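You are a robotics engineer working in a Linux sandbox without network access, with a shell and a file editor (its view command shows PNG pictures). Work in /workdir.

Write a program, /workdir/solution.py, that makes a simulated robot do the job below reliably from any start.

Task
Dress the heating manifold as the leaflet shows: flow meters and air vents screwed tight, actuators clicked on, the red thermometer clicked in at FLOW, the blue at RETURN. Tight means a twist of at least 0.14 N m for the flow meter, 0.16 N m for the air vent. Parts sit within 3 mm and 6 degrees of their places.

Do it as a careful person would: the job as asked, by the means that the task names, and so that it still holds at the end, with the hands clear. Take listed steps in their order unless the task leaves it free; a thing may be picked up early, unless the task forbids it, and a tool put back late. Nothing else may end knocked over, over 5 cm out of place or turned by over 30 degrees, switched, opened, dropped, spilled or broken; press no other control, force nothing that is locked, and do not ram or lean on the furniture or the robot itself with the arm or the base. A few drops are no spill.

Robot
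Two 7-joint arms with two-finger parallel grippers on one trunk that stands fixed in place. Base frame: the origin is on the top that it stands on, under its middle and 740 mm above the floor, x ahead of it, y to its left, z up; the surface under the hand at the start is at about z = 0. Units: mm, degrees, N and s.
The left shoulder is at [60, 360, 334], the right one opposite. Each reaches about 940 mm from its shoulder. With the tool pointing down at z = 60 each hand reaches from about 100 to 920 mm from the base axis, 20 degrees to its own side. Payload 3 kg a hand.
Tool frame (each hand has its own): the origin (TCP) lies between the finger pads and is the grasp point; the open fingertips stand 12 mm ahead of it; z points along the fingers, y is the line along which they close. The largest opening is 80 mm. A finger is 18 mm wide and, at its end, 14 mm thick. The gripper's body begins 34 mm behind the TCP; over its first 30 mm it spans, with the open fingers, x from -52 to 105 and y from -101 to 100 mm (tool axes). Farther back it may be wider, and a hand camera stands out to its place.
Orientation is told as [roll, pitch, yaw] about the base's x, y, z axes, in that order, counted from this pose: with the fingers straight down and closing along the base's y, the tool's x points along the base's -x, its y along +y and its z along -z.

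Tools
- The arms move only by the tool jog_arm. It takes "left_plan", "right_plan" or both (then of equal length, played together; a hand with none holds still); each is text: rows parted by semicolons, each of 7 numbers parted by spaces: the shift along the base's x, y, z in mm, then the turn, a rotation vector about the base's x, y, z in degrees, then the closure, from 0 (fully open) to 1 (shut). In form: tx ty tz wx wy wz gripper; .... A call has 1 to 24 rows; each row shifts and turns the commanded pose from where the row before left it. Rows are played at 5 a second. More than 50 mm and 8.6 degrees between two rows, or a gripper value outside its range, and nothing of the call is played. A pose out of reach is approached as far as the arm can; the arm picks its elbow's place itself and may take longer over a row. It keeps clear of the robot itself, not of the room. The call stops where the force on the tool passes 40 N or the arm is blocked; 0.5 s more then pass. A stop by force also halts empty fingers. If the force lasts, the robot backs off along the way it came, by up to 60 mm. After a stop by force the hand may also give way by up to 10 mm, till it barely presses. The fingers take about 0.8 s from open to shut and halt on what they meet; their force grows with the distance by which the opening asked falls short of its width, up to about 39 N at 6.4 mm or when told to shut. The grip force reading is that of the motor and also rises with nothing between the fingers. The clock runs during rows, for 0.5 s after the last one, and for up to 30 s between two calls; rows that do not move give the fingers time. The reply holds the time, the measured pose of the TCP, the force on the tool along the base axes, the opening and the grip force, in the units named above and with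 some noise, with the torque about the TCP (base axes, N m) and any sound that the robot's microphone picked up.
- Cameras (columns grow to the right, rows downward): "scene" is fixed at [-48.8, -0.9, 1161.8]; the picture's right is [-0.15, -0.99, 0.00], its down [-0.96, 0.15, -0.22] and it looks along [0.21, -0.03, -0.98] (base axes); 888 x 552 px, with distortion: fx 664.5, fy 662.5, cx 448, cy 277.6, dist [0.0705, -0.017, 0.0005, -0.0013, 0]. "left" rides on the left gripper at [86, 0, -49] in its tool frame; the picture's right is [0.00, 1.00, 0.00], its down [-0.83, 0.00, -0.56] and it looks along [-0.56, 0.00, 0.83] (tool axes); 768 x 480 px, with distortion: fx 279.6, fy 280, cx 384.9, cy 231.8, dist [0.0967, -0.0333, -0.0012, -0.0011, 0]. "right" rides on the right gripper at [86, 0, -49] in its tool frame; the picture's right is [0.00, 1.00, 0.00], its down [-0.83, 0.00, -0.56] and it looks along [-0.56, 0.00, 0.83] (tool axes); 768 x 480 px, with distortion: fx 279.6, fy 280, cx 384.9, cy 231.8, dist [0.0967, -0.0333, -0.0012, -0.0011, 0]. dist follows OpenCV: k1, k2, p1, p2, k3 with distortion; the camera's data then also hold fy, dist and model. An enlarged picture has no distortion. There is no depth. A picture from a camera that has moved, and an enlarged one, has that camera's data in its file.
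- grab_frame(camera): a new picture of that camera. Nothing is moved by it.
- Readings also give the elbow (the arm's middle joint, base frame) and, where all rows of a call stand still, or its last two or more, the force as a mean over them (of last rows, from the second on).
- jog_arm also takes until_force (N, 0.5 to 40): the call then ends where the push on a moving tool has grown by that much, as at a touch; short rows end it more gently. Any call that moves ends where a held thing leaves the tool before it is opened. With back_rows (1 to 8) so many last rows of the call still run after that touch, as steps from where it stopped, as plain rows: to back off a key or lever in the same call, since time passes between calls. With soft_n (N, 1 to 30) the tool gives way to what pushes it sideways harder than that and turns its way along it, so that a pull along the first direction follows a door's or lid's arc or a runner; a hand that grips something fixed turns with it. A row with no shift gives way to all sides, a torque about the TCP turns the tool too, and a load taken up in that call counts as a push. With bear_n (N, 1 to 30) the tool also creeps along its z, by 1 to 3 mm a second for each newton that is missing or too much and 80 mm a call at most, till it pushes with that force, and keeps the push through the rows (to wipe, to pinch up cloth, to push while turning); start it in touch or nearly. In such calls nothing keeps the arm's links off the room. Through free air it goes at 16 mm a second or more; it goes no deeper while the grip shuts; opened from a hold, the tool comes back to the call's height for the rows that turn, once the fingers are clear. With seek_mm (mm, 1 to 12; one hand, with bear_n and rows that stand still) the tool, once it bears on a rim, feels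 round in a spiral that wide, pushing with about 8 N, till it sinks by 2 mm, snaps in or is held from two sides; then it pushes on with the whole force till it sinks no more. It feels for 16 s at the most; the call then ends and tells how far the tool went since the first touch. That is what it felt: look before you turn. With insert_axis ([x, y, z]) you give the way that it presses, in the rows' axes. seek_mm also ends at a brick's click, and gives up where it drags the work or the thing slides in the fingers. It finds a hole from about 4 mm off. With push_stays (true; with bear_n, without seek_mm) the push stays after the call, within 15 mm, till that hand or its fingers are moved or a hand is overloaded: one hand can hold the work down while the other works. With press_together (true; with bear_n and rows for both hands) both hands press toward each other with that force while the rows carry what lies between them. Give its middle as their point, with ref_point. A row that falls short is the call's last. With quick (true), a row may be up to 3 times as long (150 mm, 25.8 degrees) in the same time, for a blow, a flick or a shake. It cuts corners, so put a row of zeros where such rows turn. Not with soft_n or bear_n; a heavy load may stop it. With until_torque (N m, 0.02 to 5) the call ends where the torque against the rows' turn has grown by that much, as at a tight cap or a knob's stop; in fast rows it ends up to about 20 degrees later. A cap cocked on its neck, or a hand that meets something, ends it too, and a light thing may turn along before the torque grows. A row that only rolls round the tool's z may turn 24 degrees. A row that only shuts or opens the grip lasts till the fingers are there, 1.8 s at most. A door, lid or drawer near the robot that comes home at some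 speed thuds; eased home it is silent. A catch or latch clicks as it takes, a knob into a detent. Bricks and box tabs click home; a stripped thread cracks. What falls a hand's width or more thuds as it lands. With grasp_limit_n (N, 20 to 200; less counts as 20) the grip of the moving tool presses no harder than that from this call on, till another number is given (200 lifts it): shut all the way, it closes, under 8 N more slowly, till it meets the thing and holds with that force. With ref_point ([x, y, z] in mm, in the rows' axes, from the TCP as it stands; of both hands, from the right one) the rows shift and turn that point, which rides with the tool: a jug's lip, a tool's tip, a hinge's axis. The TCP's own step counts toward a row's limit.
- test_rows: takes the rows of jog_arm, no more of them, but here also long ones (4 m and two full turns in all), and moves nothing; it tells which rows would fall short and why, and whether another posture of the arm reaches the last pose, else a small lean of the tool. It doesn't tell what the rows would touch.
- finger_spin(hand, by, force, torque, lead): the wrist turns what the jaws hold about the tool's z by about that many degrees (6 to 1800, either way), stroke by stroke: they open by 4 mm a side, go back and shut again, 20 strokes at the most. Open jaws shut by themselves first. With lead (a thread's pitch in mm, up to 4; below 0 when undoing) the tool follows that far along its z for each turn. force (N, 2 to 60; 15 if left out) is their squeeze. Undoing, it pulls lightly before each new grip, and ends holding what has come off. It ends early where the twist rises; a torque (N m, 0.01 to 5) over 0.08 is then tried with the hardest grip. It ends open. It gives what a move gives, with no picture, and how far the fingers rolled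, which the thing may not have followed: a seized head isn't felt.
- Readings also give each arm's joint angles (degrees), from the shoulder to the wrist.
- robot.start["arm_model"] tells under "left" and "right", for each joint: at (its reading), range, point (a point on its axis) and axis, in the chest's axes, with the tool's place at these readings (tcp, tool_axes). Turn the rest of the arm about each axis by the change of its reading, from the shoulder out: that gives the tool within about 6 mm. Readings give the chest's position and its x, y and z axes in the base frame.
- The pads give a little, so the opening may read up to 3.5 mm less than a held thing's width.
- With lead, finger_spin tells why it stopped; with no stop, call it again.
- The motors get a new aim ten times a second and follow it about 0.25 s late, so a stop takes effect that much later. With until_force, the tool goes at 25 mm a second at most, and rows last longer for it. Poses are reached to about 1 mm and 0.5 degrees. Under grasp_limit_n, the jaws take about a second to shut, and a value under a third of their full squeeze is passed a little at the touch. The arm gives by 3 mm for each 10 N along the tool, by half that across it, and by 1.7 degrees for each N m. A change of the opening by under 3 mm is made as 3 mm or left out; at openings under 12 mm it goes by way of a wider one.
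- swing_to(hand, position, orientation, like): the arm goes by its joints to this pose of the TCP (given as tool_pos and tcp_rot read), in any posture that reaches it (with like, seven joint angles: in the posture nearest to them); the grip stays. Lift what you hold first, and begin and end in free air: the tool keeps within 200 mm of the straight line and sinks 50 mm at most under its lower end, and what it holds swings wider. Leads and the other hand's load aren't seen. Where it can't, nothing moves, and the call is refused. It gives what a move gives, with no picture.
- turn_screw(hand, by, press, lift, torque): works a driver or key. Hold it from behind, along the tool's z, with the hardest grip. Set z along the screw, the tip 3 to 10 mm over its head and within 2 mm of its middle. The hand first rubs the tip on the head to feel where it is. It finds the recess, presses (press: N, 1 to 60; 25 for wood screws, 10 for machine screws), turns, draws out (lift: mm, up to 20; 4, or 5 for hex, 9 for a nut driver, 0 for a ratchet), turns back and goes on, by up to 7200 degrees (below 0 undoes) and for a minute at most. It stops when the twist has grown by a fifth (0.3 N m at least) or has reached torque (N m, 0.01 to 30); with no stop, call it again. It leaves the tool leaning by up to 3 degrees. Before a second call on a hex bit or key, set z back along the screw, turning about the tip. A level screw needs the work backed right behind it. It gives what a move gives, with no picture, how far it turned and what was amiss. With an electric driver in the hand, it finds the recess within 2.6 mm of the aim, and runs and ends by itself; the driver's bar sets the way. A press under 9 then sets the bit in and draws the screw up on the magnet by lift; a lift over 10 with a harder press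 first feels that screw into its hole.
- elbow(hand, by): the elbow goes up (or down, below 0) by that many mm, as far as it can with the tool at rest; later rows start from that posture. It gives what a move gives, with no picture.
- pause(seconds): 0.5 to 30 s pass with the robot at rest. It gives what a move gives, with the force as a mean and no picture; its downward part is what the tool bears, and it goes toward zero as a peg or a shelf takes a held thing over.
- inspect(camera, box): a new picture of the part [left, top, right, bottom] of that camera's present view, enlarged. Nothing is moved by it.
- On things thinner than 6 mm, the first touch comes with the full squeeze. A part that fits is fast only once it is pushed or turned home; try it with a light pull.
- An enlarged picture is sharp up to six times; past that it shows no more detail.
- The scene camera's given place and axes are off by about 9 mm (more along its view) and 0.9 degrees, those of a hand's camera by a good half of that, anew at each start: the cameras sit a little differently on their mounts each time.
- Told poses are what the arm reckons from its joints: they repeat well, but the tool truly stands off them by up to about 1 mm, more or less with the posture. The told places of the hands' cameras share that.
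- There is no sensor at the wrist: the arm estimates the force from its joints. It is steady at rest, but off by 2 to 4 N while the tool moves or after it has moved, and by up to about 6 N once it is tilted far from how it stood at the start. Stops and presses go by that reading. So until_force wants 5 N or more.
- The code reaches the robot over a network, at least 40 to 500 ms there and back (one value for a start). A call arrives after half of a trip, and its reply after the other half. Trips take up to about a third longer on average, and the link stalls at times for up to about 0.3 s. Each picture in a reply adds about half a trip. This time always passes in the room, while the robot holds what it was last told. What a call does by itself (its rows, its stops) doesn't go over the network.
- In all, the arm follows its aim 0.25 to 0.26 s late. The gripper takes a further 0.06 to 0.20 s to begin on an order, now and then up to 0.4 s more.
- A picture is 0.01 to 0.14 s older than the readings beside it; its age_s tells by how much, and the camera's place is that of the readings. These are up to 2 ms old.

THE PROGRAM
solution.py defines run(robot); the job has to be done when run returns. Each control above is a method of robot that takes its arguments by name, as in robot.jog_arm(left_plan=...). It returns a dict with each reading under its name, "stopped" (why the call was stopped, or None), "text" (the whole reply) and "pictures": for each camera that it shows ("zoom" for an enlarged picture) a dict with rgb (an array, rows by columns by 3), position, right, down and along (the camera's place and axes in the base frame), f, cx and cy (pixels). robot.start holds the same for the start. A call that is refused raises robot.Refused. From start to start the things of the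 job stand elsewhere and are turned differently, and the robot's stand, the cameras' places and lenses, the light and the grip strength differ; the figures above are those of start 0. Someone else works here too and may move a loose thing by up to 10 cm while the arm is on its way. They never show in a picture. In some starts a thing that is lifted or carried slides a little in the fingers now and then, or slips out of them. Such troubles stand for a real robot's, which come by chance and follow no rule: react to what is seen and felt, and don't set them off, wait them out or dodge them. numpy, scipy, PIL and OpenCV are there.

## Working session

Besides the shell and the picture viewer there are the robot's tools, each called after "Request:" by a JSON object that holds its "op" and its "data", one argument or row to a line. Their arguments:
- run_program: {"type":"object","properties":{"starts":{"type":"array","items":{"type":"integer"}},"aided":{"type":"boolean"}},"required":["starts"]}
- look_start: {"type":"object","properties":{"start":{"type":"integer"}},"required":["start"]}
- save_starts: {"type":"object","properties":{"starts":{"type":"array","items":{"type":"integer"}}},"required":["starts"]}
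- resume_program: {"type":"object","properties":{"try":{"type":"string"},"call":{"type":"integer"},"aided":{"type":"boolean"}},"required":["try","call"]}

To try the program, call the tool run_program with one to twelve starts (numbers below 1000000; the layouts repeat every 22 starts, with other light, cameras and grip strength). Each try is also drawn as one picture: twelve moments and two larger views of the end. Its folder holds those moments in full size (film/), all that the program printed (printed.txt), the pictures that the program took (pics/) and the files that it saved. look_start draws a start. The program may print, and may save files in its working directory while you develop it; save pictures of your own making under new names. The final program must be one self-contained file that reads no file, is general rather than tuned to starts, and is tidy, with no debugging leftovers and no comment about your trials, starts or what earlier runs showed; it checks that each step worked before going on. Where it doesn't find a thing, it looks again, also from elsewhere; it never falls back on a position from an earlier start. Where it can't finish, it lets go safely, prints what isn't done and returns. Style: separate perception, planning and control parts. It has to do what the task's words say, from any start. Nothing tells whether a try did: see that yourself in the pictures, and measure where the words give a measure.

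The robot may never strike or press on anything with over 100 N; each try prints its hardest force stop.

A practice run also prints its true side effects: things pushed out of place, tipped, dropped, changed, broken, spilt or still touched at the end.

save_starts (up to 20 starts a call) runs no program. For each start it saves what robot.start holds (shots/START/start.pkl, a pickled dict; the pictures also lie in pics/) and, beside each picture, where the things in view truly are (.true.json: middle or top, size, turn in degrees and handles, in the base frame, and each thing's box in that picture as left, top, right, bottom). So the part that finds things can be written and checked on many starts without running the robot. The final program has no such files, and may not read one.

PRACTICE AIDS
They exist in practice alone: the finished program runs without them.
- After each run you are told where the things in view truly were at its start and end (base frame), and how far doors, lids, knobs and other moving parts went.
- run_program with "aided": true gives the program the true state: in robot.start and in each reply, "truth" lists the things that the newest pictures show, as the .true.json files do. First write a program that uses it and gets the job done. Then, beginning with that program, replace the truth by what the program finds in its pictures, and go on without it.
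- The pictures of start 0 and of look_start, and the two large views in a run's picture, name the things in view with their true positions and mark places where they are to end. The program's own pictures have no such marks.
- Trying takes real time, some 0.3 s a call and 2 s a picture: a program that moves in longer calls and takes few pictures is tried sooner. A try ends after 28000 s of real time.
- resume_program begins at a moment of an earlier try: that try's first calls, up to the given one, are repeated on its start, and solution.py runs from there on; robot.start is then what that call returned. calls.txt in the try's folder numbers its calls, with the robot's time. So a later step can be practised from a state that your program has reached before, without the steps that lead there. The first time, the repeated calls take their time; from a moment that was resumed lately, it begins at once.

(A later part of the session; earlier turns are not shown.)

```bash
cd /workdir && wc -l src/*.py && cat src/00_head.py src/45_world.py
```

```text
   178 src/00_head.py
   230 src/10_shapes.py
   265 src/20_view.py
   190 src/30_find.py
    84 src/40_chain.py
   229 src/45_world.py
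   525 src/50_plan.py
   190 src/60_arm.py
   163 src/70_crew.py
   300 src/75_handling.py
    83 src/80_job.py
  2437 total
"""Dresses a floor heating manifold with two arms, in the order of its leaflet.

Sections: geometry, what the things look like, perception, planning, control, the job.
Lengths are in mm and angles in degrees, in the robot's base frame unless a name says otherwise.
"""
import copy
import itertools
import re
from contextlib import suppress
from dataclasses import dataclass, replace
from functools import cache, cached_property

import cv2
import numpy as np
from scipy.optimize import least_squares
from scipy.spatial.transform import Rotation

# ======================================================================================
# Geometry
# ======================================================================================

EX, EY, UP = np.eye(3)
HANDS = ("left", "right")
TOOL_DOWN = np.diag([-1.0, 1.0, -1.0])


def unit(v):
    v = np.asarray(v, float)
    return v / np.maximum(np.linalg.norm(v, axis=-1, keepdims=True), 1e-12)


def turn(vector):
    """Rotation matrix of a rotation vector."""
    return cv2.Rodrigues(np.radians(np.asarray(vector, float)))[0]


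def turns(axis, angles):
    """Rotation matrices about one axis, one for each angle."""
    cross, angles = np.cross(np.eye(3), axis), np.radians(angles)[:, None, None]
    return np.eye(3) + np.sin(angles) * cross + (1 - np.cos(angles)) * (cross @ cross)


def angle_about(axis, a, b):
    """The angle by which a has to turn about an axis to face the way of b."""
    return np.degrees(np.arctan2(np.cross(a, b) @ axis, np.sum(a * b, -1) - (a @ axis) * (b @ axis)))


def turn_vector(matrix):
    return np.degrees(Rotation.from_matrix(matrix).as_rotvec())


def angle_between(a, b):
    return float(np.degrees(np.arccos(np.clip(unit(a) @ unit(b), -1, 1))))


def turn_onto(a, b):
    """The shortest rotation that takes direction a to direction b."""
    return turn(unit(np.cross(a, b)) * angle_between(a, b))


def direction(heading, tilt=90.0):
    """Unit vector that leans by tilt from the vertical toward heading."""
    h, t = np.radians([heading, tilt])
    return np.array([np.sin(t) * np.cos(h), np.sin(t) * np.sin(h), np.cos(t)])


def heading_of(v):
    return float(np.degrees(np.arctan2(v[1], v[0])))


def ramp(x, low, high):
    """0 at low, 1 at high and linear between them."""
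    return np.clip((x - low) / (high - low), 0, 1)


def grid(*axes):
    """All combinations of the given values, one to a row."""
    return np.stack(np.meshgrid(*axes, indexing="ij"), -1).reshape(-1, len(axes)).astype(float)


def span(half, step):
    return np.linspace(-half, half, 2 * int(np.ceil(half / step)) + 1)


class Pose:
    """A rigid placement. The z axis of a part runs from its foot to its top."""

    def __init__(self, p, R=np.eye(3)):
        self.p, self.R = np.array(p, float), np.array(R, float)

    @classmethod
    def along(cls, p, axis):
        side = unit(np.cross(EY if abs(axis[1]) < 0.9 else EX, axis))
        return cls(p, np.column_stack([side, np.cross(axis, side), axis]))

    @property
    def axis(self):
        return self.R[:, 2]

    def at(self, height):
        return self.p + height * self.axis

    def __call__(self, points):
        return np.asarray(points, float) @ self.R.T + self.p

    def local(self, points):
        return (np.asarray(points, float) - self.p) @ self.R

    def __mul__(self, other):
        return Pose(self(other.p), self.R @ other.R)

    def inverse(self):
        return Pose(-self.p @ self.R, self.R.T)

    def shifted(self, by):
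        return Pose(self.p + by, self.R)

    def turned(self, R, about):
        return Pose(about + R @ (self.p - about), R @ self.R)

    def offset_to(self, other):
        """The shift and the rotation vector that lead to another pose."""
        return np.r_[other.p - self.p, turn_vector(other.R @ self.R.T)]

    def is_near(self, other, distance, angle):
        return np.linalg.norm(other.p - self.p) < distance and np.linalg.norm(self.offset_to(other)[3:]) < angle


class Solid:
    """A box, or a cylinder round its z axis, given by its middle and its half sizes."""

    def __init__(self, pose, half, cylinder=False):
        self.pose, self.half, self.cylinder = pose, np.array(half, float), cylinder

    @classmethod
    def box(cls, x, y, z):
        low, high = np.transpose([x, y, z])
        return cls(Pose((low + high) / 2), (high - low) / 2)

    @classmethod
    def rod(cls, a, b, radius):
        a, b = np.array(a, float), np.array(b, float)
        return cls(Pose.along((a + b) / 2, unit(b - a)), [radius, radius, np.linalg.norm(b - a) / 2], True)

    def moved(self, pose):
        return Solid(pose * self.pose, self.half, self.cylinder)

    def distance(self, points):
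        """How far each point lies outside; negative inside."""
        x, y, z = np.abs(self.pose.local(points)).T
        if self.cylinder:
            over = np.array([np.hypot(x, y) - self.half[0], z - self.half[2]])
        else:
            over = np.array([x, y, z]) - self.half[:, None]
        return np.sqrt(np.sum(np.maximum(over, 0) ** 2, 0)) + np.minimum(over.max(0), 0)

    def surface(self, spacing):
        points = grid(*(span(half, spacing) for half in self.half))
        scale = np.abs(points) / self.half
        if self.cylinder:
            points[:, :2] = unit(points[:, :2]) * self.half[0] * scale[:, :2].max(1, keepdims=True)
        return self.pose(points[scale.max(1) > 0.999])

    def first_hit(self, origin, rays):
        """How far along each ray the solid begins; infinite where the ray misses it."""
        start, rays = self.pose.local(origin), rays @ self.pose.R + 1e-9
        ends = (np.array([-self.half, self.half])[:, None] - start) / rays
        enter, leave = ends.min(0), ends.max(0)
        if self.cylinder:
            flat = np.sum(rays[:, :2] ** 2, 1)
            middle = -(rays[:, :2] @ start[:2]) / flat
            chord = middle ** 2 + (self.half[0] ** 2 - start[:2] @ start[:2]) / flat
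            chord = np.sign(chord) * np.sqrt(np.abs(chord))
            enter[:, :2], leave[:, :2] = (middle - chord)[:, None], (middle + chord)[:, None]
        enter, leave = enter.max(1), leave.min(1)
        return np.where((enter < leave) & (leave > 0), enter, np.inf)


@dataclass(eq=False)
class Part:
    """A part lies loose, is perched on its seat without being home, or is seated. A jammed one would not screw down."""

    kind: Kind
    pose: Pose
    seated: bool = False
    perched: bool = False
    jammed: bool = False

    @property
    def solids(self):
        return [solid.moved(self.pose) for solid in self.kind.solids]

    @property
    def middle(self):
        return self.kind.middle(self.pose)


HAND_POINTS = np.vstack([solid.surface(11) for solid in HAND])


@cache
def finger_points(opening):
    return np.vstack([solid.surface(7) for solid in fingers(opening)])


def hand_points(opening):
    return np.vstack([HAND_POINTS, finger_points(opening)])


def load_points(kind, pose):
    return pose(np.vstack([solid.surface(7) for solid in kind.solids]))


class Obstacles:
    """A set of solids, and how far points keep from them."""

    FAR = 60.0

    def __init__(self, solids):
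        self.solids = solids
        self.p, self.R = (np.array([getattr(solid.pose, name) for solid in solids]) for name in "pR")
        self.half = np.array([solid.half for solid in solids])

    def gap(self, points, radii=0.0, far=FAR):
        """The least distance between the solids and balls round the points, up to far."""
        low, high = points.min(0), points.max(0)
        middle = np.einsum("ij,ijk->ik", (low + high) / 2 - self.p, self.R)
        outside = np.abs(middle) - self.half - (high - low) / 2 @ np.abs(self.R)
        bounds, least = np.linalg.norm(np.maximum(outside, 0), axis=1) - np.max(radii), far
        for i in np.argsort(bounds):
            if bounds[i] >= least or least < 0:
                break
            least = min(least, np.min(self.solids[i].distance(points) - radii))
        return least


class World:
    """Everything that is known to be on the table, and where the arms are."""

    def __init__(self, chains):
        self.chains, self.joints = chains, {}
        self.manifold, self.leaflet, self.parts = None, None, []
        self.surveyed = False
        self.barred = {side: [] for side in HANDS}

    def furniture(self):
        if self.manifold is None:
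            return list(STAND)
        leaflet = [solid.moved(self.leaflet) for solid in (Leaflet.SHEET, Leaflet.PROPS)] if self.leaflet else []
        return STAND + self.manifold.solids + leaflet

    def unknown(self):
        """Room that has to stay free until it has been looked at."""
        if self.surveyed:
            return []
        low = Solid.box((-200, 900), (-900, 900), (-50, 90))
        if self.manifold is None:
            return [low, Solid.box((590, 900), (-900, 900), (0, 280)), Solid.box((-200, 900), (-900, -520), (0, 2000))]
        return [low, Leaflet.ANYWHERE.moved(self.manifold.pose * Leaflet.USUAL)]

    def parked(self, side):
        """A folded posture high above the arm's own base, with the hand's flat side toward the wall."""
        return np.array([-5.0 if side == "left" else 5.0, -45.0, 0.0, 100.0, 0.0, 55.0, -90.0])

    def arm_solids(self, side, margin, parked=False):
        """Rods round an arm's shoulder, its upper arm, its forearm and its hand."""
        tool, points, axes = self.chains[side].skeleton(self.parked(side) if parked else self.joints[side])
        shoulder, elbow, wrist = points[[0, 3, 4]]
        rods = ((shoulder - 80 * axes[1], shoulder + 80 * axes[1], 50), (shoulder, elbow, 70), (elbow, wrist, 62),
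                (tool.at(-38), tool.at(-220), 97))
        return [Solid.rod(a - (32 + margin) * unit(b - a), b + (32 + margin) * unit(b - a), radius + margin)
                for a, b, radius in rods]

    def things(self, but=()):
        """The solids of all that stands on the table."""
        fittings = self.manifold.fittings if self.manifold else []
        return (self.furniture() + [Solid.rod(pose.p, pose.at(shape.height), shape.radius) for shape, pose in fittings]
                + [solid for part in self.parts if part not in but for solid in part.solids])

    def obstacles(self, side, solids, parked=False):
        """What an arm and what its hand have to keep clear of, besides some solids."""
        return (Obstacles(solids + self.arm_solids(other(side), -10, parked) + [BEHIND]),
                Obstacles(solids + self.arm_solids(other(side), 18, parked) + KEEP_OUT))

    def headroom(self, kind, pose):
        """How far a part can be lifted before it comes near the back of the leaflet."""
        behind, aside, _ = self.leaflet.local(load_points(kind, pose)).T
        under = (behind > 8) & (np.abs(aside) < Leaflet.width / 2 + 3)
        return np.min(behind[under] / -self.leaflet.R[2, 0] - 20, initial=np.inf)

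    def loose(self, kind):
        return [part for part in self.parts if part.kind is kind and not part.seated]

    def missing(self):
        """The kinds of which not all parts have been found."""
        return [kind for kind in KINDS if sum(part.kind is kind for part in self.parts) < kind.count]


def other(side):
    return HANDS[1 - HANDS.index(side)]


def arm_gap(chain, q, obstacles):
    """How far the elbow, the forearm and the wrist keep from the table, the robot's trunk and the obstacles."""
    tool, points, axes = chain.skeleton(q)
    joint, axes, radii = ARM[:, 0], np.vstack([axes, tool.R[:, 1]]), ARM[:, 3]
    balls = points[joint] + ARM[:, 1:2] * axes[joint] + ARM[:, 2:3] * axes[joint + 1]
    forearm = points[3] + np.outer([0, 1 / 6, 1 / 3], points[4] - points[3])
    return min(obstacles.gap(balls, radii), *balls[:, 2] - radii, *TRUNK.distance(forearm) - [78, 78, 70])


class Router:
    """Finds ways for one arm through free air, as postures that are joined by straight lines in joint space."""

    GAP = 15.0

    def __init__(self, world, side, body, shunned=()):
        self.chain, self.body, self.shunned = world.chains[side], body, shunned
        self.for_arm, self.for_hand = world.obstacles(side, world.things() + world.unknown())

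    def gap(self, q):
        if any(np.linalg.norm(q - posture) < 14 for posture in self.shunned):
            return -np.inf
        points = self.chain.forward(q)(self.body)
        return min(self.for_hand.gap(points), points[:, 2].min(), arm_gap(self.chain, q, self.for_arm))

    def _leg(self, a, b):
        """Postures along a straight leg, closer together where it passes near something; None if it is blocked."""
        count = int(np.abs(b - a).max() / 4) + 2
        line = np.linspace(a, b, count)
        ends = [min(self.GAP, self.gap(q)) - 2 for q in (a, b)]
        stops, last, least = [], a, np.inf
        for i, q in enumerate(line[1:], 1):
            gap = self.gap(q)
            if gap < min(self.GAP, ends[0] + 2 * i, ends[1] + 2 * (count - 1 - i)):
                return None
            least = min(least, gap)
            if i == count - 1 or np.abs(q - last)[:6].max() > (60 if least >= Obstacles.FAR else 25):
                stops.append(q)
                last, least = q, np.inf
        return stops

    def _raised(self, q, height):
        """A posture like q with the tool at a height, and drawn in toward the arm's easy reach."""
        tool, shoulder = self.chain.forward(q), self.chain.shoulder
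        out = (tool.p - shoulder) * [1, 1, 0]
        reach = np.linalg.norm(out)
        pull = unit(out) * (np.clip(reach, 400, 480) - reach) * ramp(height, 200, 320)
        return self.chain.solve(tool.shifted(pull + max(0.0, height - tool.p[2]) * UP), q)

    def _simple_ways(self, start, goal):
        ways = [[]]
        for height in (200, 280, 380):
            first, last = self._raised(start, height), self._raised(goal, height)
            ways += [[first], [last], [first, last]]
        ways += [[*way[:1], self.chain.neutral, *way[1:]] for way in ways[::3]]
        return (way for way in ways if all(q is not None and self.gap(q) >= self.GAP for q in way))

    def _explored_ways(self, start, goal):
        """Grows a tree of free legs from either end until the two meet."""
        random, trees = np.random.default_rng(0), ([[start]], [[goal]])
        for i in range(600):
            own, far = trees[i % 2], trees[1 - i % 2]
            aim = random.choice([start, goal, self.chain.neutral]) + random.normal(0, [35, 25, 20, 25, 50, 35, 50])
            path = min(own, key=lambda path: np.linalg.norm(path[-1] - aim))
            q = np.clip(path[-1] + 40 * unit(aim - path[-1]), self.chain.low, self.chain.high)
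            if self.gap(q) > self.GAP and self._leg(path[-1], q):
                own.append([*path, q])
                meeting = min(far, key=lambda path: np.linalg.norm(path[-1] - q))
                if self._leg(q, meeting[-1]):
                    way = [*path[1:], q, *meeting[:0:-1]]
                    yield way[::-1] if i % 2 else way

    def route(self, start, goal):
        for way in itertools.chain(self._simple_ways(start, goal), self._explored_ways(start, goal)):
            stops = []
            for a, b in itertools.pairwise([start, *way, goal]):
                leg = self._leg(a, b)
                if leg is None:
                    break
                stops += leg
            else:
                return stops
        return None


def camera_over(target, distance, heading, lean):
    """The tool's pose with which its camera looks at a point, leaning from straight down toward a heading."""
    R = turn(heading * UP) @ turn((angle_between(HAND_CAMERA.axis, UP) - lean) * EY) @ TOOL_DOWN
    return Pose(target - R @ HAND_CAMERA.at(distance), R)


def vantages(world, side, target, distance, heading, lean, body):
    """Postures from which a hand camera sees a point, the nearest to the wanted view first."""
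    router, found = Router(world, side, body), []
    for swing, tip, back in grid([0, 30, -30, 60, -60, 90, -90], [0, 12, 25], [1, 1.25]):
        tool = camera_over(target, distance * back, heading + swing, lean + tip)
        found.append((abs(swing) / 60 + tip / 20 + (back - 1) * 3, tool))
    for _, tool in sorted(found, key=lambda entry: entry[0]):
        q = router.chain.solve(tool)
        if q is None or router.chain.awkwardness(q) > 1 or router.gap(q) < 35:
            continue
        if min(solid.first_hit(tool(HAND_CAMERA.p), (target - tool(HAND_CAMERA.p))[None])[0]
               for solid in world.furniture()) > 0.9:
            yield q
```

```bash
cd /workdir && cat src/50_plan.py
```

```text
@dataclass(frozen=True)
class Grip:
    """Fingers across a part: its width between them, the height on its axis where they meet it, how far they lean
    from the axis (the camera goes toward the top) and how far ahead of the TCP the axis passes.
    On a lying part they may come down skewed about the vertical, to swing it into line as they shut, or rolled
    about its axis. On the table the part is let go with its axis at the tilt of release."""

    width: float
    height: float
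    tilt: float = 0.0
    ahead: float = 0.0
    release: float = 0.0
    skew: float = 0.0
    roll: float = 0.0
    risk: float = 0.0

    @cached_property
    def held(self):
        """The part's pose in the tool's frame."""
        R = turn(self.tilt * EY) @ TOOL_DOWN
        return Pose(self.height * UP - self.ahead * R[:, 2], R).inverse()

    @property
    def straddle(self):
        """The opening at which the fingers first touch the part."""
        skew = np.radians(abs(self.skew))
        return self.width / np.cos(skew) + 18 * np.tan(skew)

    @property
    def cost(self):
        """Besides its own risk, a grip is less sure if it is skewed, slanted or shallow."""
        slant = abs(np.sin(np.radians(2 * self.tilt))) / 4
        return self.risk + (abs(self.skew) + abs(self.roll)) / 50 + slant + ramp(self.ahead, 6, 12)

    def taking(self, kind, pose, pitch=10):
        """The poses of the tool in which it may take a part."""
        if abs(pose.axis[2]) > 0.95:
            spins = () if self.skew or self.roll else range(0, 360, pitch)
        else:
            side = unit(np.cross(pose.axis, UP))
            pose = Pose(pose.p, np.column_stack([np.cross(side, pose.axis), side, pose.axis]))
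            spins = (self.roll, self.roll + 180)
        tools = [pose * Pose(np.zeros(3), turn(spin * UP)) * self.held.inverse() for spin in spins]
        return [tool.turned(turn(self.skew * UP), tool.p) for tool in tools]

    def leaving(self, kind, taken, spot, heading):
        """The part's pose as it is let go at a spot, and the poses of the tool that have it there."""
        goal = kind.resting(spot, heading, self.release)
        return goal, replace(self, skew=0.0, roll=0.0).taking(kind, goal, 20)


@dataclass(frozen=True)
class Pinch:
    """Fingers that close along a part that lies at a tilt, from its length down to a width, with the TCP ahead of
    the part's middle, above it and to its side. A leaning thermometer rises onto its rim between them."""

    width: float
    length: float
    release: float
    along: float
    above: float
    aside: float
    skew: float
    roll: float
    risk: float

    @property
    def straddle(self):
        return self.length + (abs(self.skew) + abs(self.roll)) / 3

    @property
    def cost(self):
        return self.risk + abs(self.aside) / 20 + abs(self.skew) / 50 + abs(self.roll) / 30

    def taking(self, kind, pose):
        if abs(angle_between(pose.axis, UP) - self.release) > 15:
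            return []
        heading = heading_of(pose.axis)
        tcp = kind.middle(pose) + turn(heading * UP) @ [self.along, self.aside, self.above]
        return [Pose(tcp, turn((heading + side + self.skew) * UP) @ turn(lean * EY) @ turn(self.roll * EX) @ TOOL_DOWN)
                for side, lean in grid([90, -90], [*span(30, 6), 38, 46, 55])]

    def leaving(self, kind, taken, spot, heading):
        goal = kind.resting(spot, heading, self.release)
        return goal, [tool for tool in self.taking(kind, goal) if np.allclose(
            turn(-heading * UP) @ tool.R, turn(-heading_of(taken[0].axis) * UP) @ taken[1].R, atol=0.01)]


class Hook:
    """The tip of the lower one of two wide open fingers, set into a standing ring or collar to draw it over the table."""

    straddle, cost = 78, 0.0

    @cached_property
    def sets(self):
        """Poses of the tool, from the middle of the part's top, in which the tip goes well into the bore."""
        tips, tools = np.vstack([solid.surface(1) for solid in fingers(80)[::4]]), []
        for pitch, roll in grid((-30, -20, 0, 20, 35, 48), (-32, -20, -8, 8, 20, 32)):
            R = turn(pitch * EY) @ turn(roll * EX) @ TOOL_DOWN
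            points = np.float32(tips @ R.T)
            for rim in points[:, 2].min() + np.arange(8, 4, -0.5):
                middle, radius = cv2.minEnclosingCircle(points[points[:, 2] < rim, :2])
                if radius < 11.2:
                    tools.append(Pose(-np.r_[middle, rim], R))
                    break
        return tools

    def taking(self, kind, pose):
        if kind not in (RING, COLLAR) or pose.axis[2] < 0.95:
            return []
        return [Pose(pose.at(kind.height), turn(yaw * UP)) * tool for yaw in range(0, 360, 8) for tool in self.sets]


def ground_room(lean, above, roll=0.0, width=0.0):
    """How far to draw a leaning hand back from a point so that it stays clear of the ground below that point."""
    lean, roll = np.radians(np.abs([lean, roll]))
    lowest = max(12 + 9 * np.tan(lean) + (width / 2 + 18) * np.tan(roll), 52 * np.tan(lean) - 45)
    return max(0.0, lowest - (above - 1.6) / np.cos(lean) / np.cos(roll))


def upright_grips(width, height, ground=0.0):
    """Grips on a standing part. The flattest ones reach in closest to the arms' bases, and are never held low."""
    places = [(tilt, height, 0.0) for tilt in (0, 15, -15, 25, -25, 35, 45)]
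    places += [(55, max(height, 16.3), 0.0), (55, max(height, 14.3), 0.8)]
    return [Grip(width, at, tilt, ground_room(tilt, at - ground), risk=risk) for tilt, at, risk in places]


def either_way(*values):
    return (0, *values, *-np.array(values))


def lying_grips(kind, width, height, tilts, release, lying=None, skews=(), rolls=(), risk=0.0):
    """Grips on a part that rests at a tilt, its usual one unless another is given."""
    rests = [kind.tilts[0] if lying is None else lying, release]
    above = [kind.resting(np.zeros(3), 0, rest).at(height)[2] for rest in rests]
    return [Grip(width, height, tilt, max(ground_room(rests[0] - abs(tilt), above[0], roll, width),
                                          ground_room(rests[1] - abs(tilt), above[1])), release, skew, roll, risk)
            for skew, roll, tilt in grid(either_way(*skews), either_way(*rolls), tilts)]


def cross_grips(kind, places, skews, rolls):
    """Grips with which a lying part is moved as it lies, at some places given by width, height and risk."""
    tilts = (90, -90, 70, -70, 110, -110, 130, -50, 145, -35)
    grips = [grip for width, height, risk in places
             for grip in lying_grips(kind, width, height, tilts, kind.tilts[0], None, skews, rolls, risk)]
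    return [grip for grip in grips if grip.ahead < 13 and grip.straddle < 77]


def pinches(width, length, release, heights, along=0.0, asides=(), skews=(12,), rolls=(), risk=0.8):
    return [Pinch(width, length, release, along, *place, risk)
            for place in grid(heights, either_way(*asides), either_way(*skews), either_way(*rolls))]


# Grips with which a part can be fitted, put on its foot elsewhere, and laid down elsewhere; the best come first.
FITTING = {METER: [Grip(16, 44)], VENT: [Grip(32, 37)], COLLAR: [Grip(34, 20)], RING: [Grip(33, 14)],
           ACTUATOR: [Grip(41, 38)], **{kind: upright_grips(40, 28, 18.4) + [Grip(40, 25, 60, 3)] for kind in DIALS}}
STANDING = {METER: upright_grips(16, 44) + lying_grips(METER, 16, 42, (72, 77, 67), 0),
            VENT: upright_grips(32, 35) + lying_grips(VENT, 32, 34, (63, 55, 70), 0, rolls=(15,)),
            ACTUATOR: upright_grips(41, 36) + lying_grips(ACTUATOR, 41, 35, (63, 55, 70), 0, rolls=(15,)),
            COLLAR: upright_grips(34, 12) + lying_grips(COLLAR, 34, 8, (75, 65), 32, rolls=(15,)),
            RING: upright_grips(33, 9.5) + lying_grips(RING, 33, 5.5, (75, 65), 32, rolls=(15,)),
            RED_DIAL: [], BLUE_DIAL: []}
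SHIFTING = {METER: cross_grips(METER, [(16, 36, 0), (16, 46, 0), (24, 11, 0), (24, 4, 0.6)], (20, 40, 55), (12,))
            + pinches(54, 58, 96.7, (4, 9), asides=(5,), skews=(12, 24), rolls=(12,)),
            VENT: cross_grips(VENT, [(32, 28, 0), (32, 38, 0.4), (32, 19, 0.4), (27, 6, 0.8)], (20, 40), (12, 24))
            + pinches(54, 56, 90, (2, 9), asides=(6,), skews=(12, 24), rolls=(12,)),
            ACTUATOR: cross_grips(ACTUATOR, [(41, 26, 0), (41, 16, 0.3), (41, 36, 0.3), (41, 7, 0.7), (41, 43, 0.7)],
                                  (20, 35), (12, 24))
            + pinches(34, 56, 90, (-6,), asides=(6, 12), skews=(12, 24), rolls=(12,))
            + pinches(34, 56, 90, (0, 5), asides=(6, 12), skews=(12, 24), rolls=(12,), risk=1.5)
            + lying_grips(ACTUATOR, 41, 16, (143, 150), 95, lying=180)
            + lying_grips(ACTUATOR, 41, 16, (180, 160, 200), 180, lying=180, risk=1.5),
            COLLAR: cross_grips(COLLAR, [(34, 8, 0)], (), (15,)) + pinches(16, 20, 90, (5, 18)),
            RING: cross_grips(RING, [(33, 5.5, 0)], (), (15,)) + pinches(11, 16, 90, (5, 18)),
            **{kind: lying_grips(kind, 40, 25, (48, -48, 30, -30, 70, -70), 48.4)
               + pinches(14, 70, 48.4, (24.5, 27), along=22) + pinches(14, 22, 90, (18,), along=9)
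               + lying_grips(kind, 40, 25, (155,), 100, lying=180) for kind in DIALS}}


@dataclass(eq=False)
class Seat:
    """Where a part ends, and the shape and pose of what it goes over or into there."""

    name: str
    kind: Kind
    pose: Pose
    guide: Lathe
    base: Pose
    part: Part = None

    @property
    def mouth(self):
        """How far above its place the part meets the guide."""
        return self.base.at(self.guide.height)[2] - self.pose.p[2]

    @property
    def drop(self):
        """How far above its place the part is let go: a flow meter is longer than the fingers."""
        return 5.0 if self.kind is COLLAR else 0.0


def leaflet_steps(manifold):
    """All seats, in the leaflet's order."""
    bars = {"FLOW": manifold.FLOW, "RETURN": manifold.RETURN}

    def row(kind, guide, bar):
        bases = [manifold.on_bar(bars[bar], y) for y in manifold.CIRCUITS]
        return [Seat(f"{kind.name} {i}", kind, base, guide, base) for i, base in enumerate(bases, 1)]

    def end(kind, guide, bar, y, height):
        return Seat(f"{kind.name} at {bar}", kind, manifold.on_bar(bars[bar], y, height), guide,
                    manifold.on_bar(bars[bar], y))

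    return [*row(METER, manifold.METER_STUD, "FLOW"),
            *(end(VENT, manifold.VENT_STUD, bar, manifold.VENT_END, 0.0) for bar in bars),
            *row(COLLAR, METER, "FLOW"),
            *(end(kind, manifold.WELL, bar, manifold.WELL_END, 1.6) for kind, bar in zip((RED_DIAL, BLUE_DIAL), bars)),
            *row(RING, manifold.VALVE, "RETURN"), *row(ACTUATOR, RING, "RETURN")]


@dataclass
class Stop:
    """A pose of the tool that is reached straight down from a posture above it, with the jaws at an opening."""

    tool: Pose
    rise: float
    joints: np.ndarray
    opening: float
    cost: float

    @property
    def hover(self):
        return self.tool.shifted(self.rise * UP)


@dataclass
class Move:
    """One part is taken up and brought to a goal, where it is let go: its seat, or a better place on the table."""

    side: str
    part: Part
    grip: Grip | Pinch | Hook
    pick: Stop
    goal: Pose
    put: Stop
    seat: Seat = None

    @property
    def held(self):
        return self.put.tool.inverse() * self.goal

    @property
    def strain(self):
        """How hard the part is to take."""
        return self.pick.cost + self.grip.cost

    @property
    def cost(self):
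        return self.strain + self.put.cost


class Reach:
    """The stops that one arm has among some solids, with the other arm parked."""

    RISE = 65.0

    def __init__(self, world, side, solids):
        self.side, self.chain, self.barred = side, world.chains[side], world.barred[side]
        self.for_arm, self.for_hand = world.obstacles(side, solids, parked=True)
        self.headroom = cache(world.headroom)

    def _clearance(self, points, rise):
        """The gap that points keep beside things on their way down; negative if they touch something at its end."""
        if points[:, 2].min() < 1 or self.for_hand.gap(points, far=1) < 1:
            return -1.0
        return self.for_hand.gap(np.vstack([points + up * UP for up in (6, rise / 2, rise)]), far=14)

    def room(self, tool, width, rise=RISE):
        """The gap that the hand keeps on its way down, and the widest play of its jaws; None if it touches."""
        if tool.axis[2] > -0.25 or any(tool.is_near(barred, 15, angle) for barred, angle in self.barred):
            return None
        body = self._clearance(tool(HAND_POINTS), rise)
        for play in (14, 8, 5, 2):
            if width + play <= 80 and body > play / 3:
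                room = min(body, self._clearance(tool(finger_points(round(width + play))), rise))
                if room > play / 3:
                    return room, play
        return None

    def _stop(self, tool, opening, rise, cost):
        low = self.chain.solve(tool)
        high = None if low is None else self.chain.solve(tool.shifted(rise * UP), low)
        if high is None or np.abs(high - low).max() > 35:
            return None
        gap = min(arm_gap(self.chain, q, self.for_arm) for q in (low, high))
        awkward = max(self.chain.awkwardness(q) for q in (low, high))
        if gap < 10 or awkward > 3:
            return None
        return Stop(tool, rise, high, opening, cost + awkward + ramp(gap, 35, 10) / 2 + abs(low[6] + 45) / 600)

    def stop(self, tools, width, rise=RISE):
        """The easiest stop at one of some poses of the tool, round something of a width; None if there is none."""
        best, stride = None, len(tools) // 18 + 1
        for batch in (tools[i::stride] for i in range(stride)):
            if best and best.cost < 0.4:
                break
            free = [(ramp(room[0], 14, 2) + 4 / room[1] - 0.3, width + room[1], tool)
                    for tool in batch if (room := self.room(tool, width, rise))]
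            for cost, opening, tool in sorted(free, key=lambda entry: entry[0]):
                if best and best.cost < cost + 0.15:
                    break
                stop = self._stop(tool, opening, rise, cost)
                if stop and (best is None or stop.cost < best.cost):
                    best = stop
        return best

    def take(self, grip, kind, pose):
        """The easiest stop at which a grip takes a part from a pose."""
        if np.linalg.norm((pose.p - self.chain.shoulder)[:2]) > 920:
            return None
        return self.stop(grip.taking(kind, pose), grip.straddle, np.clip(self.headroom(kind, pose), 20, self.RISE))

    def free_spots(self, near):
        """Places on the table with room round them, those near a point and in easy reach first."""
        spots = grid(np.arange(180, 620, 50), np.arange(-550, 551, 50), [0])
        room = np.min([solid.distance(spots + 12 * UP) for solid in self.for_hand.solids]
                      + [np.linalg.norm((spots - tool.p)[:, :2], axis=1) for tool, _ in self.barred], 0)
        reach = np.linalg.norm((spots - self.chain.shoulder)[:, :2], axis=1)
        cost = np.linalg.norm(spots - near, axis=1) / 400 + np.abs(reach - 440) / 150 + 2 * ramp(room, 130, 55)
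        order = np.argsort(cost)
        return [tuple(spot) for spot in spots[order][room[order] > 55]]


class Planner:
    """Chooses the next move toward filling a seat: fit a part, else stand one up, else shift one into the open.
    If the seat's turn has not come yet, the seats before it count as filled by then."""

    def __init__(self, world, seat, before=()):
        self.world, self.seat = world, seat
        coming = [solid for earlier in before for solid in Part(earlier.kind, earlier.pose).solids]
        gone = [part for kind in {earlier.kind for earlier in before} - {seat.kind} for part in world.loose(kind)]
        self.now = cache(lambda side, part: Reach(world, side, world.things([part])))
        self.then = cache(lambda side, part: Reach(world, side, world.things([part, *gone]) + coming))
        self.has_spot = cache(lambda side, part, grip: any(self._puts(side, part, grip, (part.pose, None))))
        self.seating, self.handy = cache(self.seating), cache(self.handy)

    def seating(self, side, part, grip):
        """The stop at which an arm has a part over the seat; to screw it on, the hand needs room to roll both ways."""
        seat, reach = self.seat, self.then(side, part)
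        tools = grip.taking(seat.kind, seat.pose.shifted(seat.drop * UP), 4)
        if seat.kind in SCREWED:
            free = np.array([bool(reach.room(tool, grip.width)) for tool in tools])
            tools = list(itertools.compress(tools, np.all([np.roll(free, by) for by in range(-5, 6)], 0)))
        return reach.stop(tools, grip.width, seat.mouth - seat.drop + 48)

    def least_seating_cost(self, part):
        least = np.inf
        for grip, side in itertools.product(FITTING[part.kind], HANDS):
            if least > 0.8 and (put := self.seating(side, part, grip)):
                least = min(least, put.cost)
        return least

    def fits(self, part, pose):
        """Ways to fit a part from a pose; more slanted grips are tried only while none is easy."""
        moves = []
        for grip in FITTING[part.kind]:
            for side in HANDS:
                pick = self.then(side, part).take(grip, part.kind, pose)
                if pick and (put := self.seating(side, part, grip)):
                    moves.append(Move(side, part, grip, pick, self.seat.pose.shifted(self.seat.drop * UP), put, self.seat))
            if any(move.cost < 1.2 for move in moves):
                break
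        return moves

    def picks(self, grips, part, pose, reach):
        """The easiest ways to take a part up with one of some grips, a few for each arm."""
        ways = []
        for side in HANDS:
            found = []
            for grip in sorted(grips, key=lambda grip: grip.cost):
                if sum(strain < grip.cost + 0.2 for strain, *_ in found) >= 3:
                    break
                if pick := reach(side, part).take(grip, part.kind, pose):
                    found.append((pick.cost + grip.cost, side, grip, pick))
            ways += sorted(found, key=lambda entry: entry[0])[:3]
        return sorted(ways, key=lambda entry: entry[0])

    def handy(self, part, spot, heading, tilt):
        """Whether a part that rests at a spot is easy to fit from there, or to turn further toward its foot."""
        pose = part.kind.resting(spot, heading, tilt)
        limit = self.least_seating_cost(part) + 1.2
        if any(move.pick.cost < 1 and move.put.cost < limit for move in self.fits(part, pose)):
            return True
        onward = [grip for grip in (SHIFTING if tilt == 180 else STANDING)[part.kind] if grip.release < tilt]
        return any(pick.cost < 1 and self.has_spot(side, part, grip)
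                   for _, side, grip, pick in self.picks(onward, part, pose, self.then))

    def _puts(self, side, part, grip, taken):
        """The poses at handy spots in which an arm can let a part go, each with its stop.
        Taken holds the poses of the part and of the tool as it is picked up."""
        reach, tilt = self.now(side, part), part.kind.settled(grip.release)
        headings = range(0, 360, 45) if grip.release % 180 else (0,)
        for spot, heading in itertools.product(reach.free_spots(taken[0].p)[:20 if tilt % 180 else 50], headings):
            goal, tools = grip.leaving(part.kind, taken, spot, heading)
            put = reach.stop(tools, grip.straddle)
            if put and put.cost < 1.6 and self.handy(part, spot, heading if tilt else 0, tilt):
                yield goal, put

    def _relocations(self, grips, part, pose):
        """Ways to bring a part to a handy spot with the easiest of some grips that will do."""
        moves = []
        for _, side, grip, pick in self.picks(grips, part, pose, self.now):
            for goal, put in itertools.islice(self._puts(side, part, grip, (pose, pick.tool)), 5):
                moves.append(Move(side, part, grip, pick, goal, put))
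                if put.cost < 0.7:
                    break
            if moves:
                break
        return moves

    def stands(self, part, pose):
        return self._relocations(STANDING[part.kind], part, pose)

    def shifts(self, part, pose):
        return self._relocations(SHIFTING[part.kind], part, pose)

    def drags(self, part, pose):
        """Ways to draw a part to a place close by where it is easier to take."""
        kind, hook, goals, moves = part.kind, Hook(), [], []
        sets = [(side, pick) for side in HANDS for tool in hook.taking(kind, pose)
                if (pick := self.now(side, part).stop([tool], hook.straddle))]
        things, body = Obstacles(self.world.things([part])), load_points(kind, pose.shifted(UP))
        for length, heading in grid((35, 60, 90), range(0, 360, 30)) if sets else ():
            shift = length * direction(heading)
            if things.gap(np.vstack([body + share * shift for share in (0.25, 0.5, 0.75, 1)]), far=1) > 0:
                goals.append((self.strain(part, pose.shifted(shift), 0.6) + length / 200, tuple(shift)))
        for _, shift in sorted(goal for goal in goals if goal[0] < 2.1)[:8]:
            for side, pick in sorted(sets, key=lambda entry: entry[1].cost)[:30]:
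                halfway, put = (self.now(side, part).stop([pick.tool.shifted(share * np.array(shift))], hook.straddle)
                                for share in (0.5, 1))
                if halfway and put:
                    moves.append(Move(side, part, hook, pick, pose.shifted(shift), put))
            if any(move.pick.cost < 3 for move in moves):
                break
        return moves

    def next_move(self, parts, fitting=True):
        """The easiest move of one of the parts in a grip. One that has to be followed by others counts as harder."""
        found, unavoidable = [], self.least_seating_cost(parts[0])
        if np.isinf(unavoidable):
            return None
        for more, ways in ((-unavoidable, self.fits), (1.6, self.stands), (3.6, self.shifts))[not fitting:]:
            if any(extra + move.cost < more + 0.8 for extra, move in found):
                break
            found += [(more, move) for part in parts for move in ways(part, part.pose)]
        return min(found, key=lambda entry: entry[0] + entry[1].cost)[1] if found else None

    def strain(self, part, pose, enough):
        """How hard a part will be to take from a pose when the seat's turn has come; less than enough is not sought."""
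        least, kind = np.inf, part.kind
        for grip, side in itertools.product(FITTING[kind] + STANDING[kind] + SHIFTING[kind], HANDS):
            if least > max(enough, grip.cost):
                pick = self.then(side, part).take(grip, kind, pose)
                least = min(least, pick.cost + grip.cost) if pick else least
        return least


class Agenda:
    """Decides which part is moved next."""

    def __init__(self, world):
        self.world, self.seats, self.lasting = world, leaflet_steps(world.manifold), []

    @property
    def todo(self):
        return [seat for seat in self.seats if not seat.part]

    def _planner_for(self, kind):
        """A planner for the time at which the last part of a kind is fitted."""
        todo = self.todo
        last = max(i for i, seat in enumerate(todo) if seat.kind is kind)
        return Planner(self.world, todo[last], todo[:last])

    def _unblocking(self, part):
        """A move for the nearest loose neighbour of a part."""
        neighbours = [other for other in self.world.parts if not other.seated and other is not part]
        for other in sorted(neighbours, key=lambda other: np.linalg.norm(other.middle - part.middle)):
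            if np.linalg.norm(other.middle - part.middle) > 140:
                break
            if move := self._planner_for(other.kind).next_move([other], fitting=False):
                return move
        return None

    def _freeing(self, part):
        """A move toward freeing a part that no grip gets at: if it is not its neighbours' fault, it is dragged."""
        alone = copy.copy(self.world)
        alone.parts = [other for other in self.world.parts if other.seated or other is part]
        if Planner(alone, self.todo[0]).strain(part, part.pose, 2.5) <= 2.5 and (move := self._unblocking(part)):
            return move
        drags = self._planner_for(part.kind).drags(part, part.pose)
        return min(drags, key=lambda move: move.cost) if drags else self._unblocking(part)

    def _rescue(self):
        """A move for a part near the manifold that the parts still to be fitted would shut in."""
        for part in self.world.parts:
            near = min(solid.distance(part.middle[None])[0] for solid in self.world.manifold.bars) < 130
            if near and not part.seated and part.pose not in self.lasting:
                planner = self._planner_for(part.kind)
                if planner.strain(part, part.pose, 1.6) <= 1.6:
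                    self.lasting.append(part.pose)
                elif move := planner.next_move([part], fitting=False) or self._freeing(part):
                    return move
        return None

    def next_move(self):
        """The next move toward filling the first empty seat; None if there is none."""
        seat = self.todo[0]
        planner, parts = Planner(self.world, seat), self.world.loose(seat.kind)
        if perched := [part for part in parts if part.perched]:
            return planner.next_move(perched)
        if move := self._rescue() or (parts and planner.next_move(parts)):
            return move
        return next((move for part in parts if (move := self._freeing(part))), None)
```

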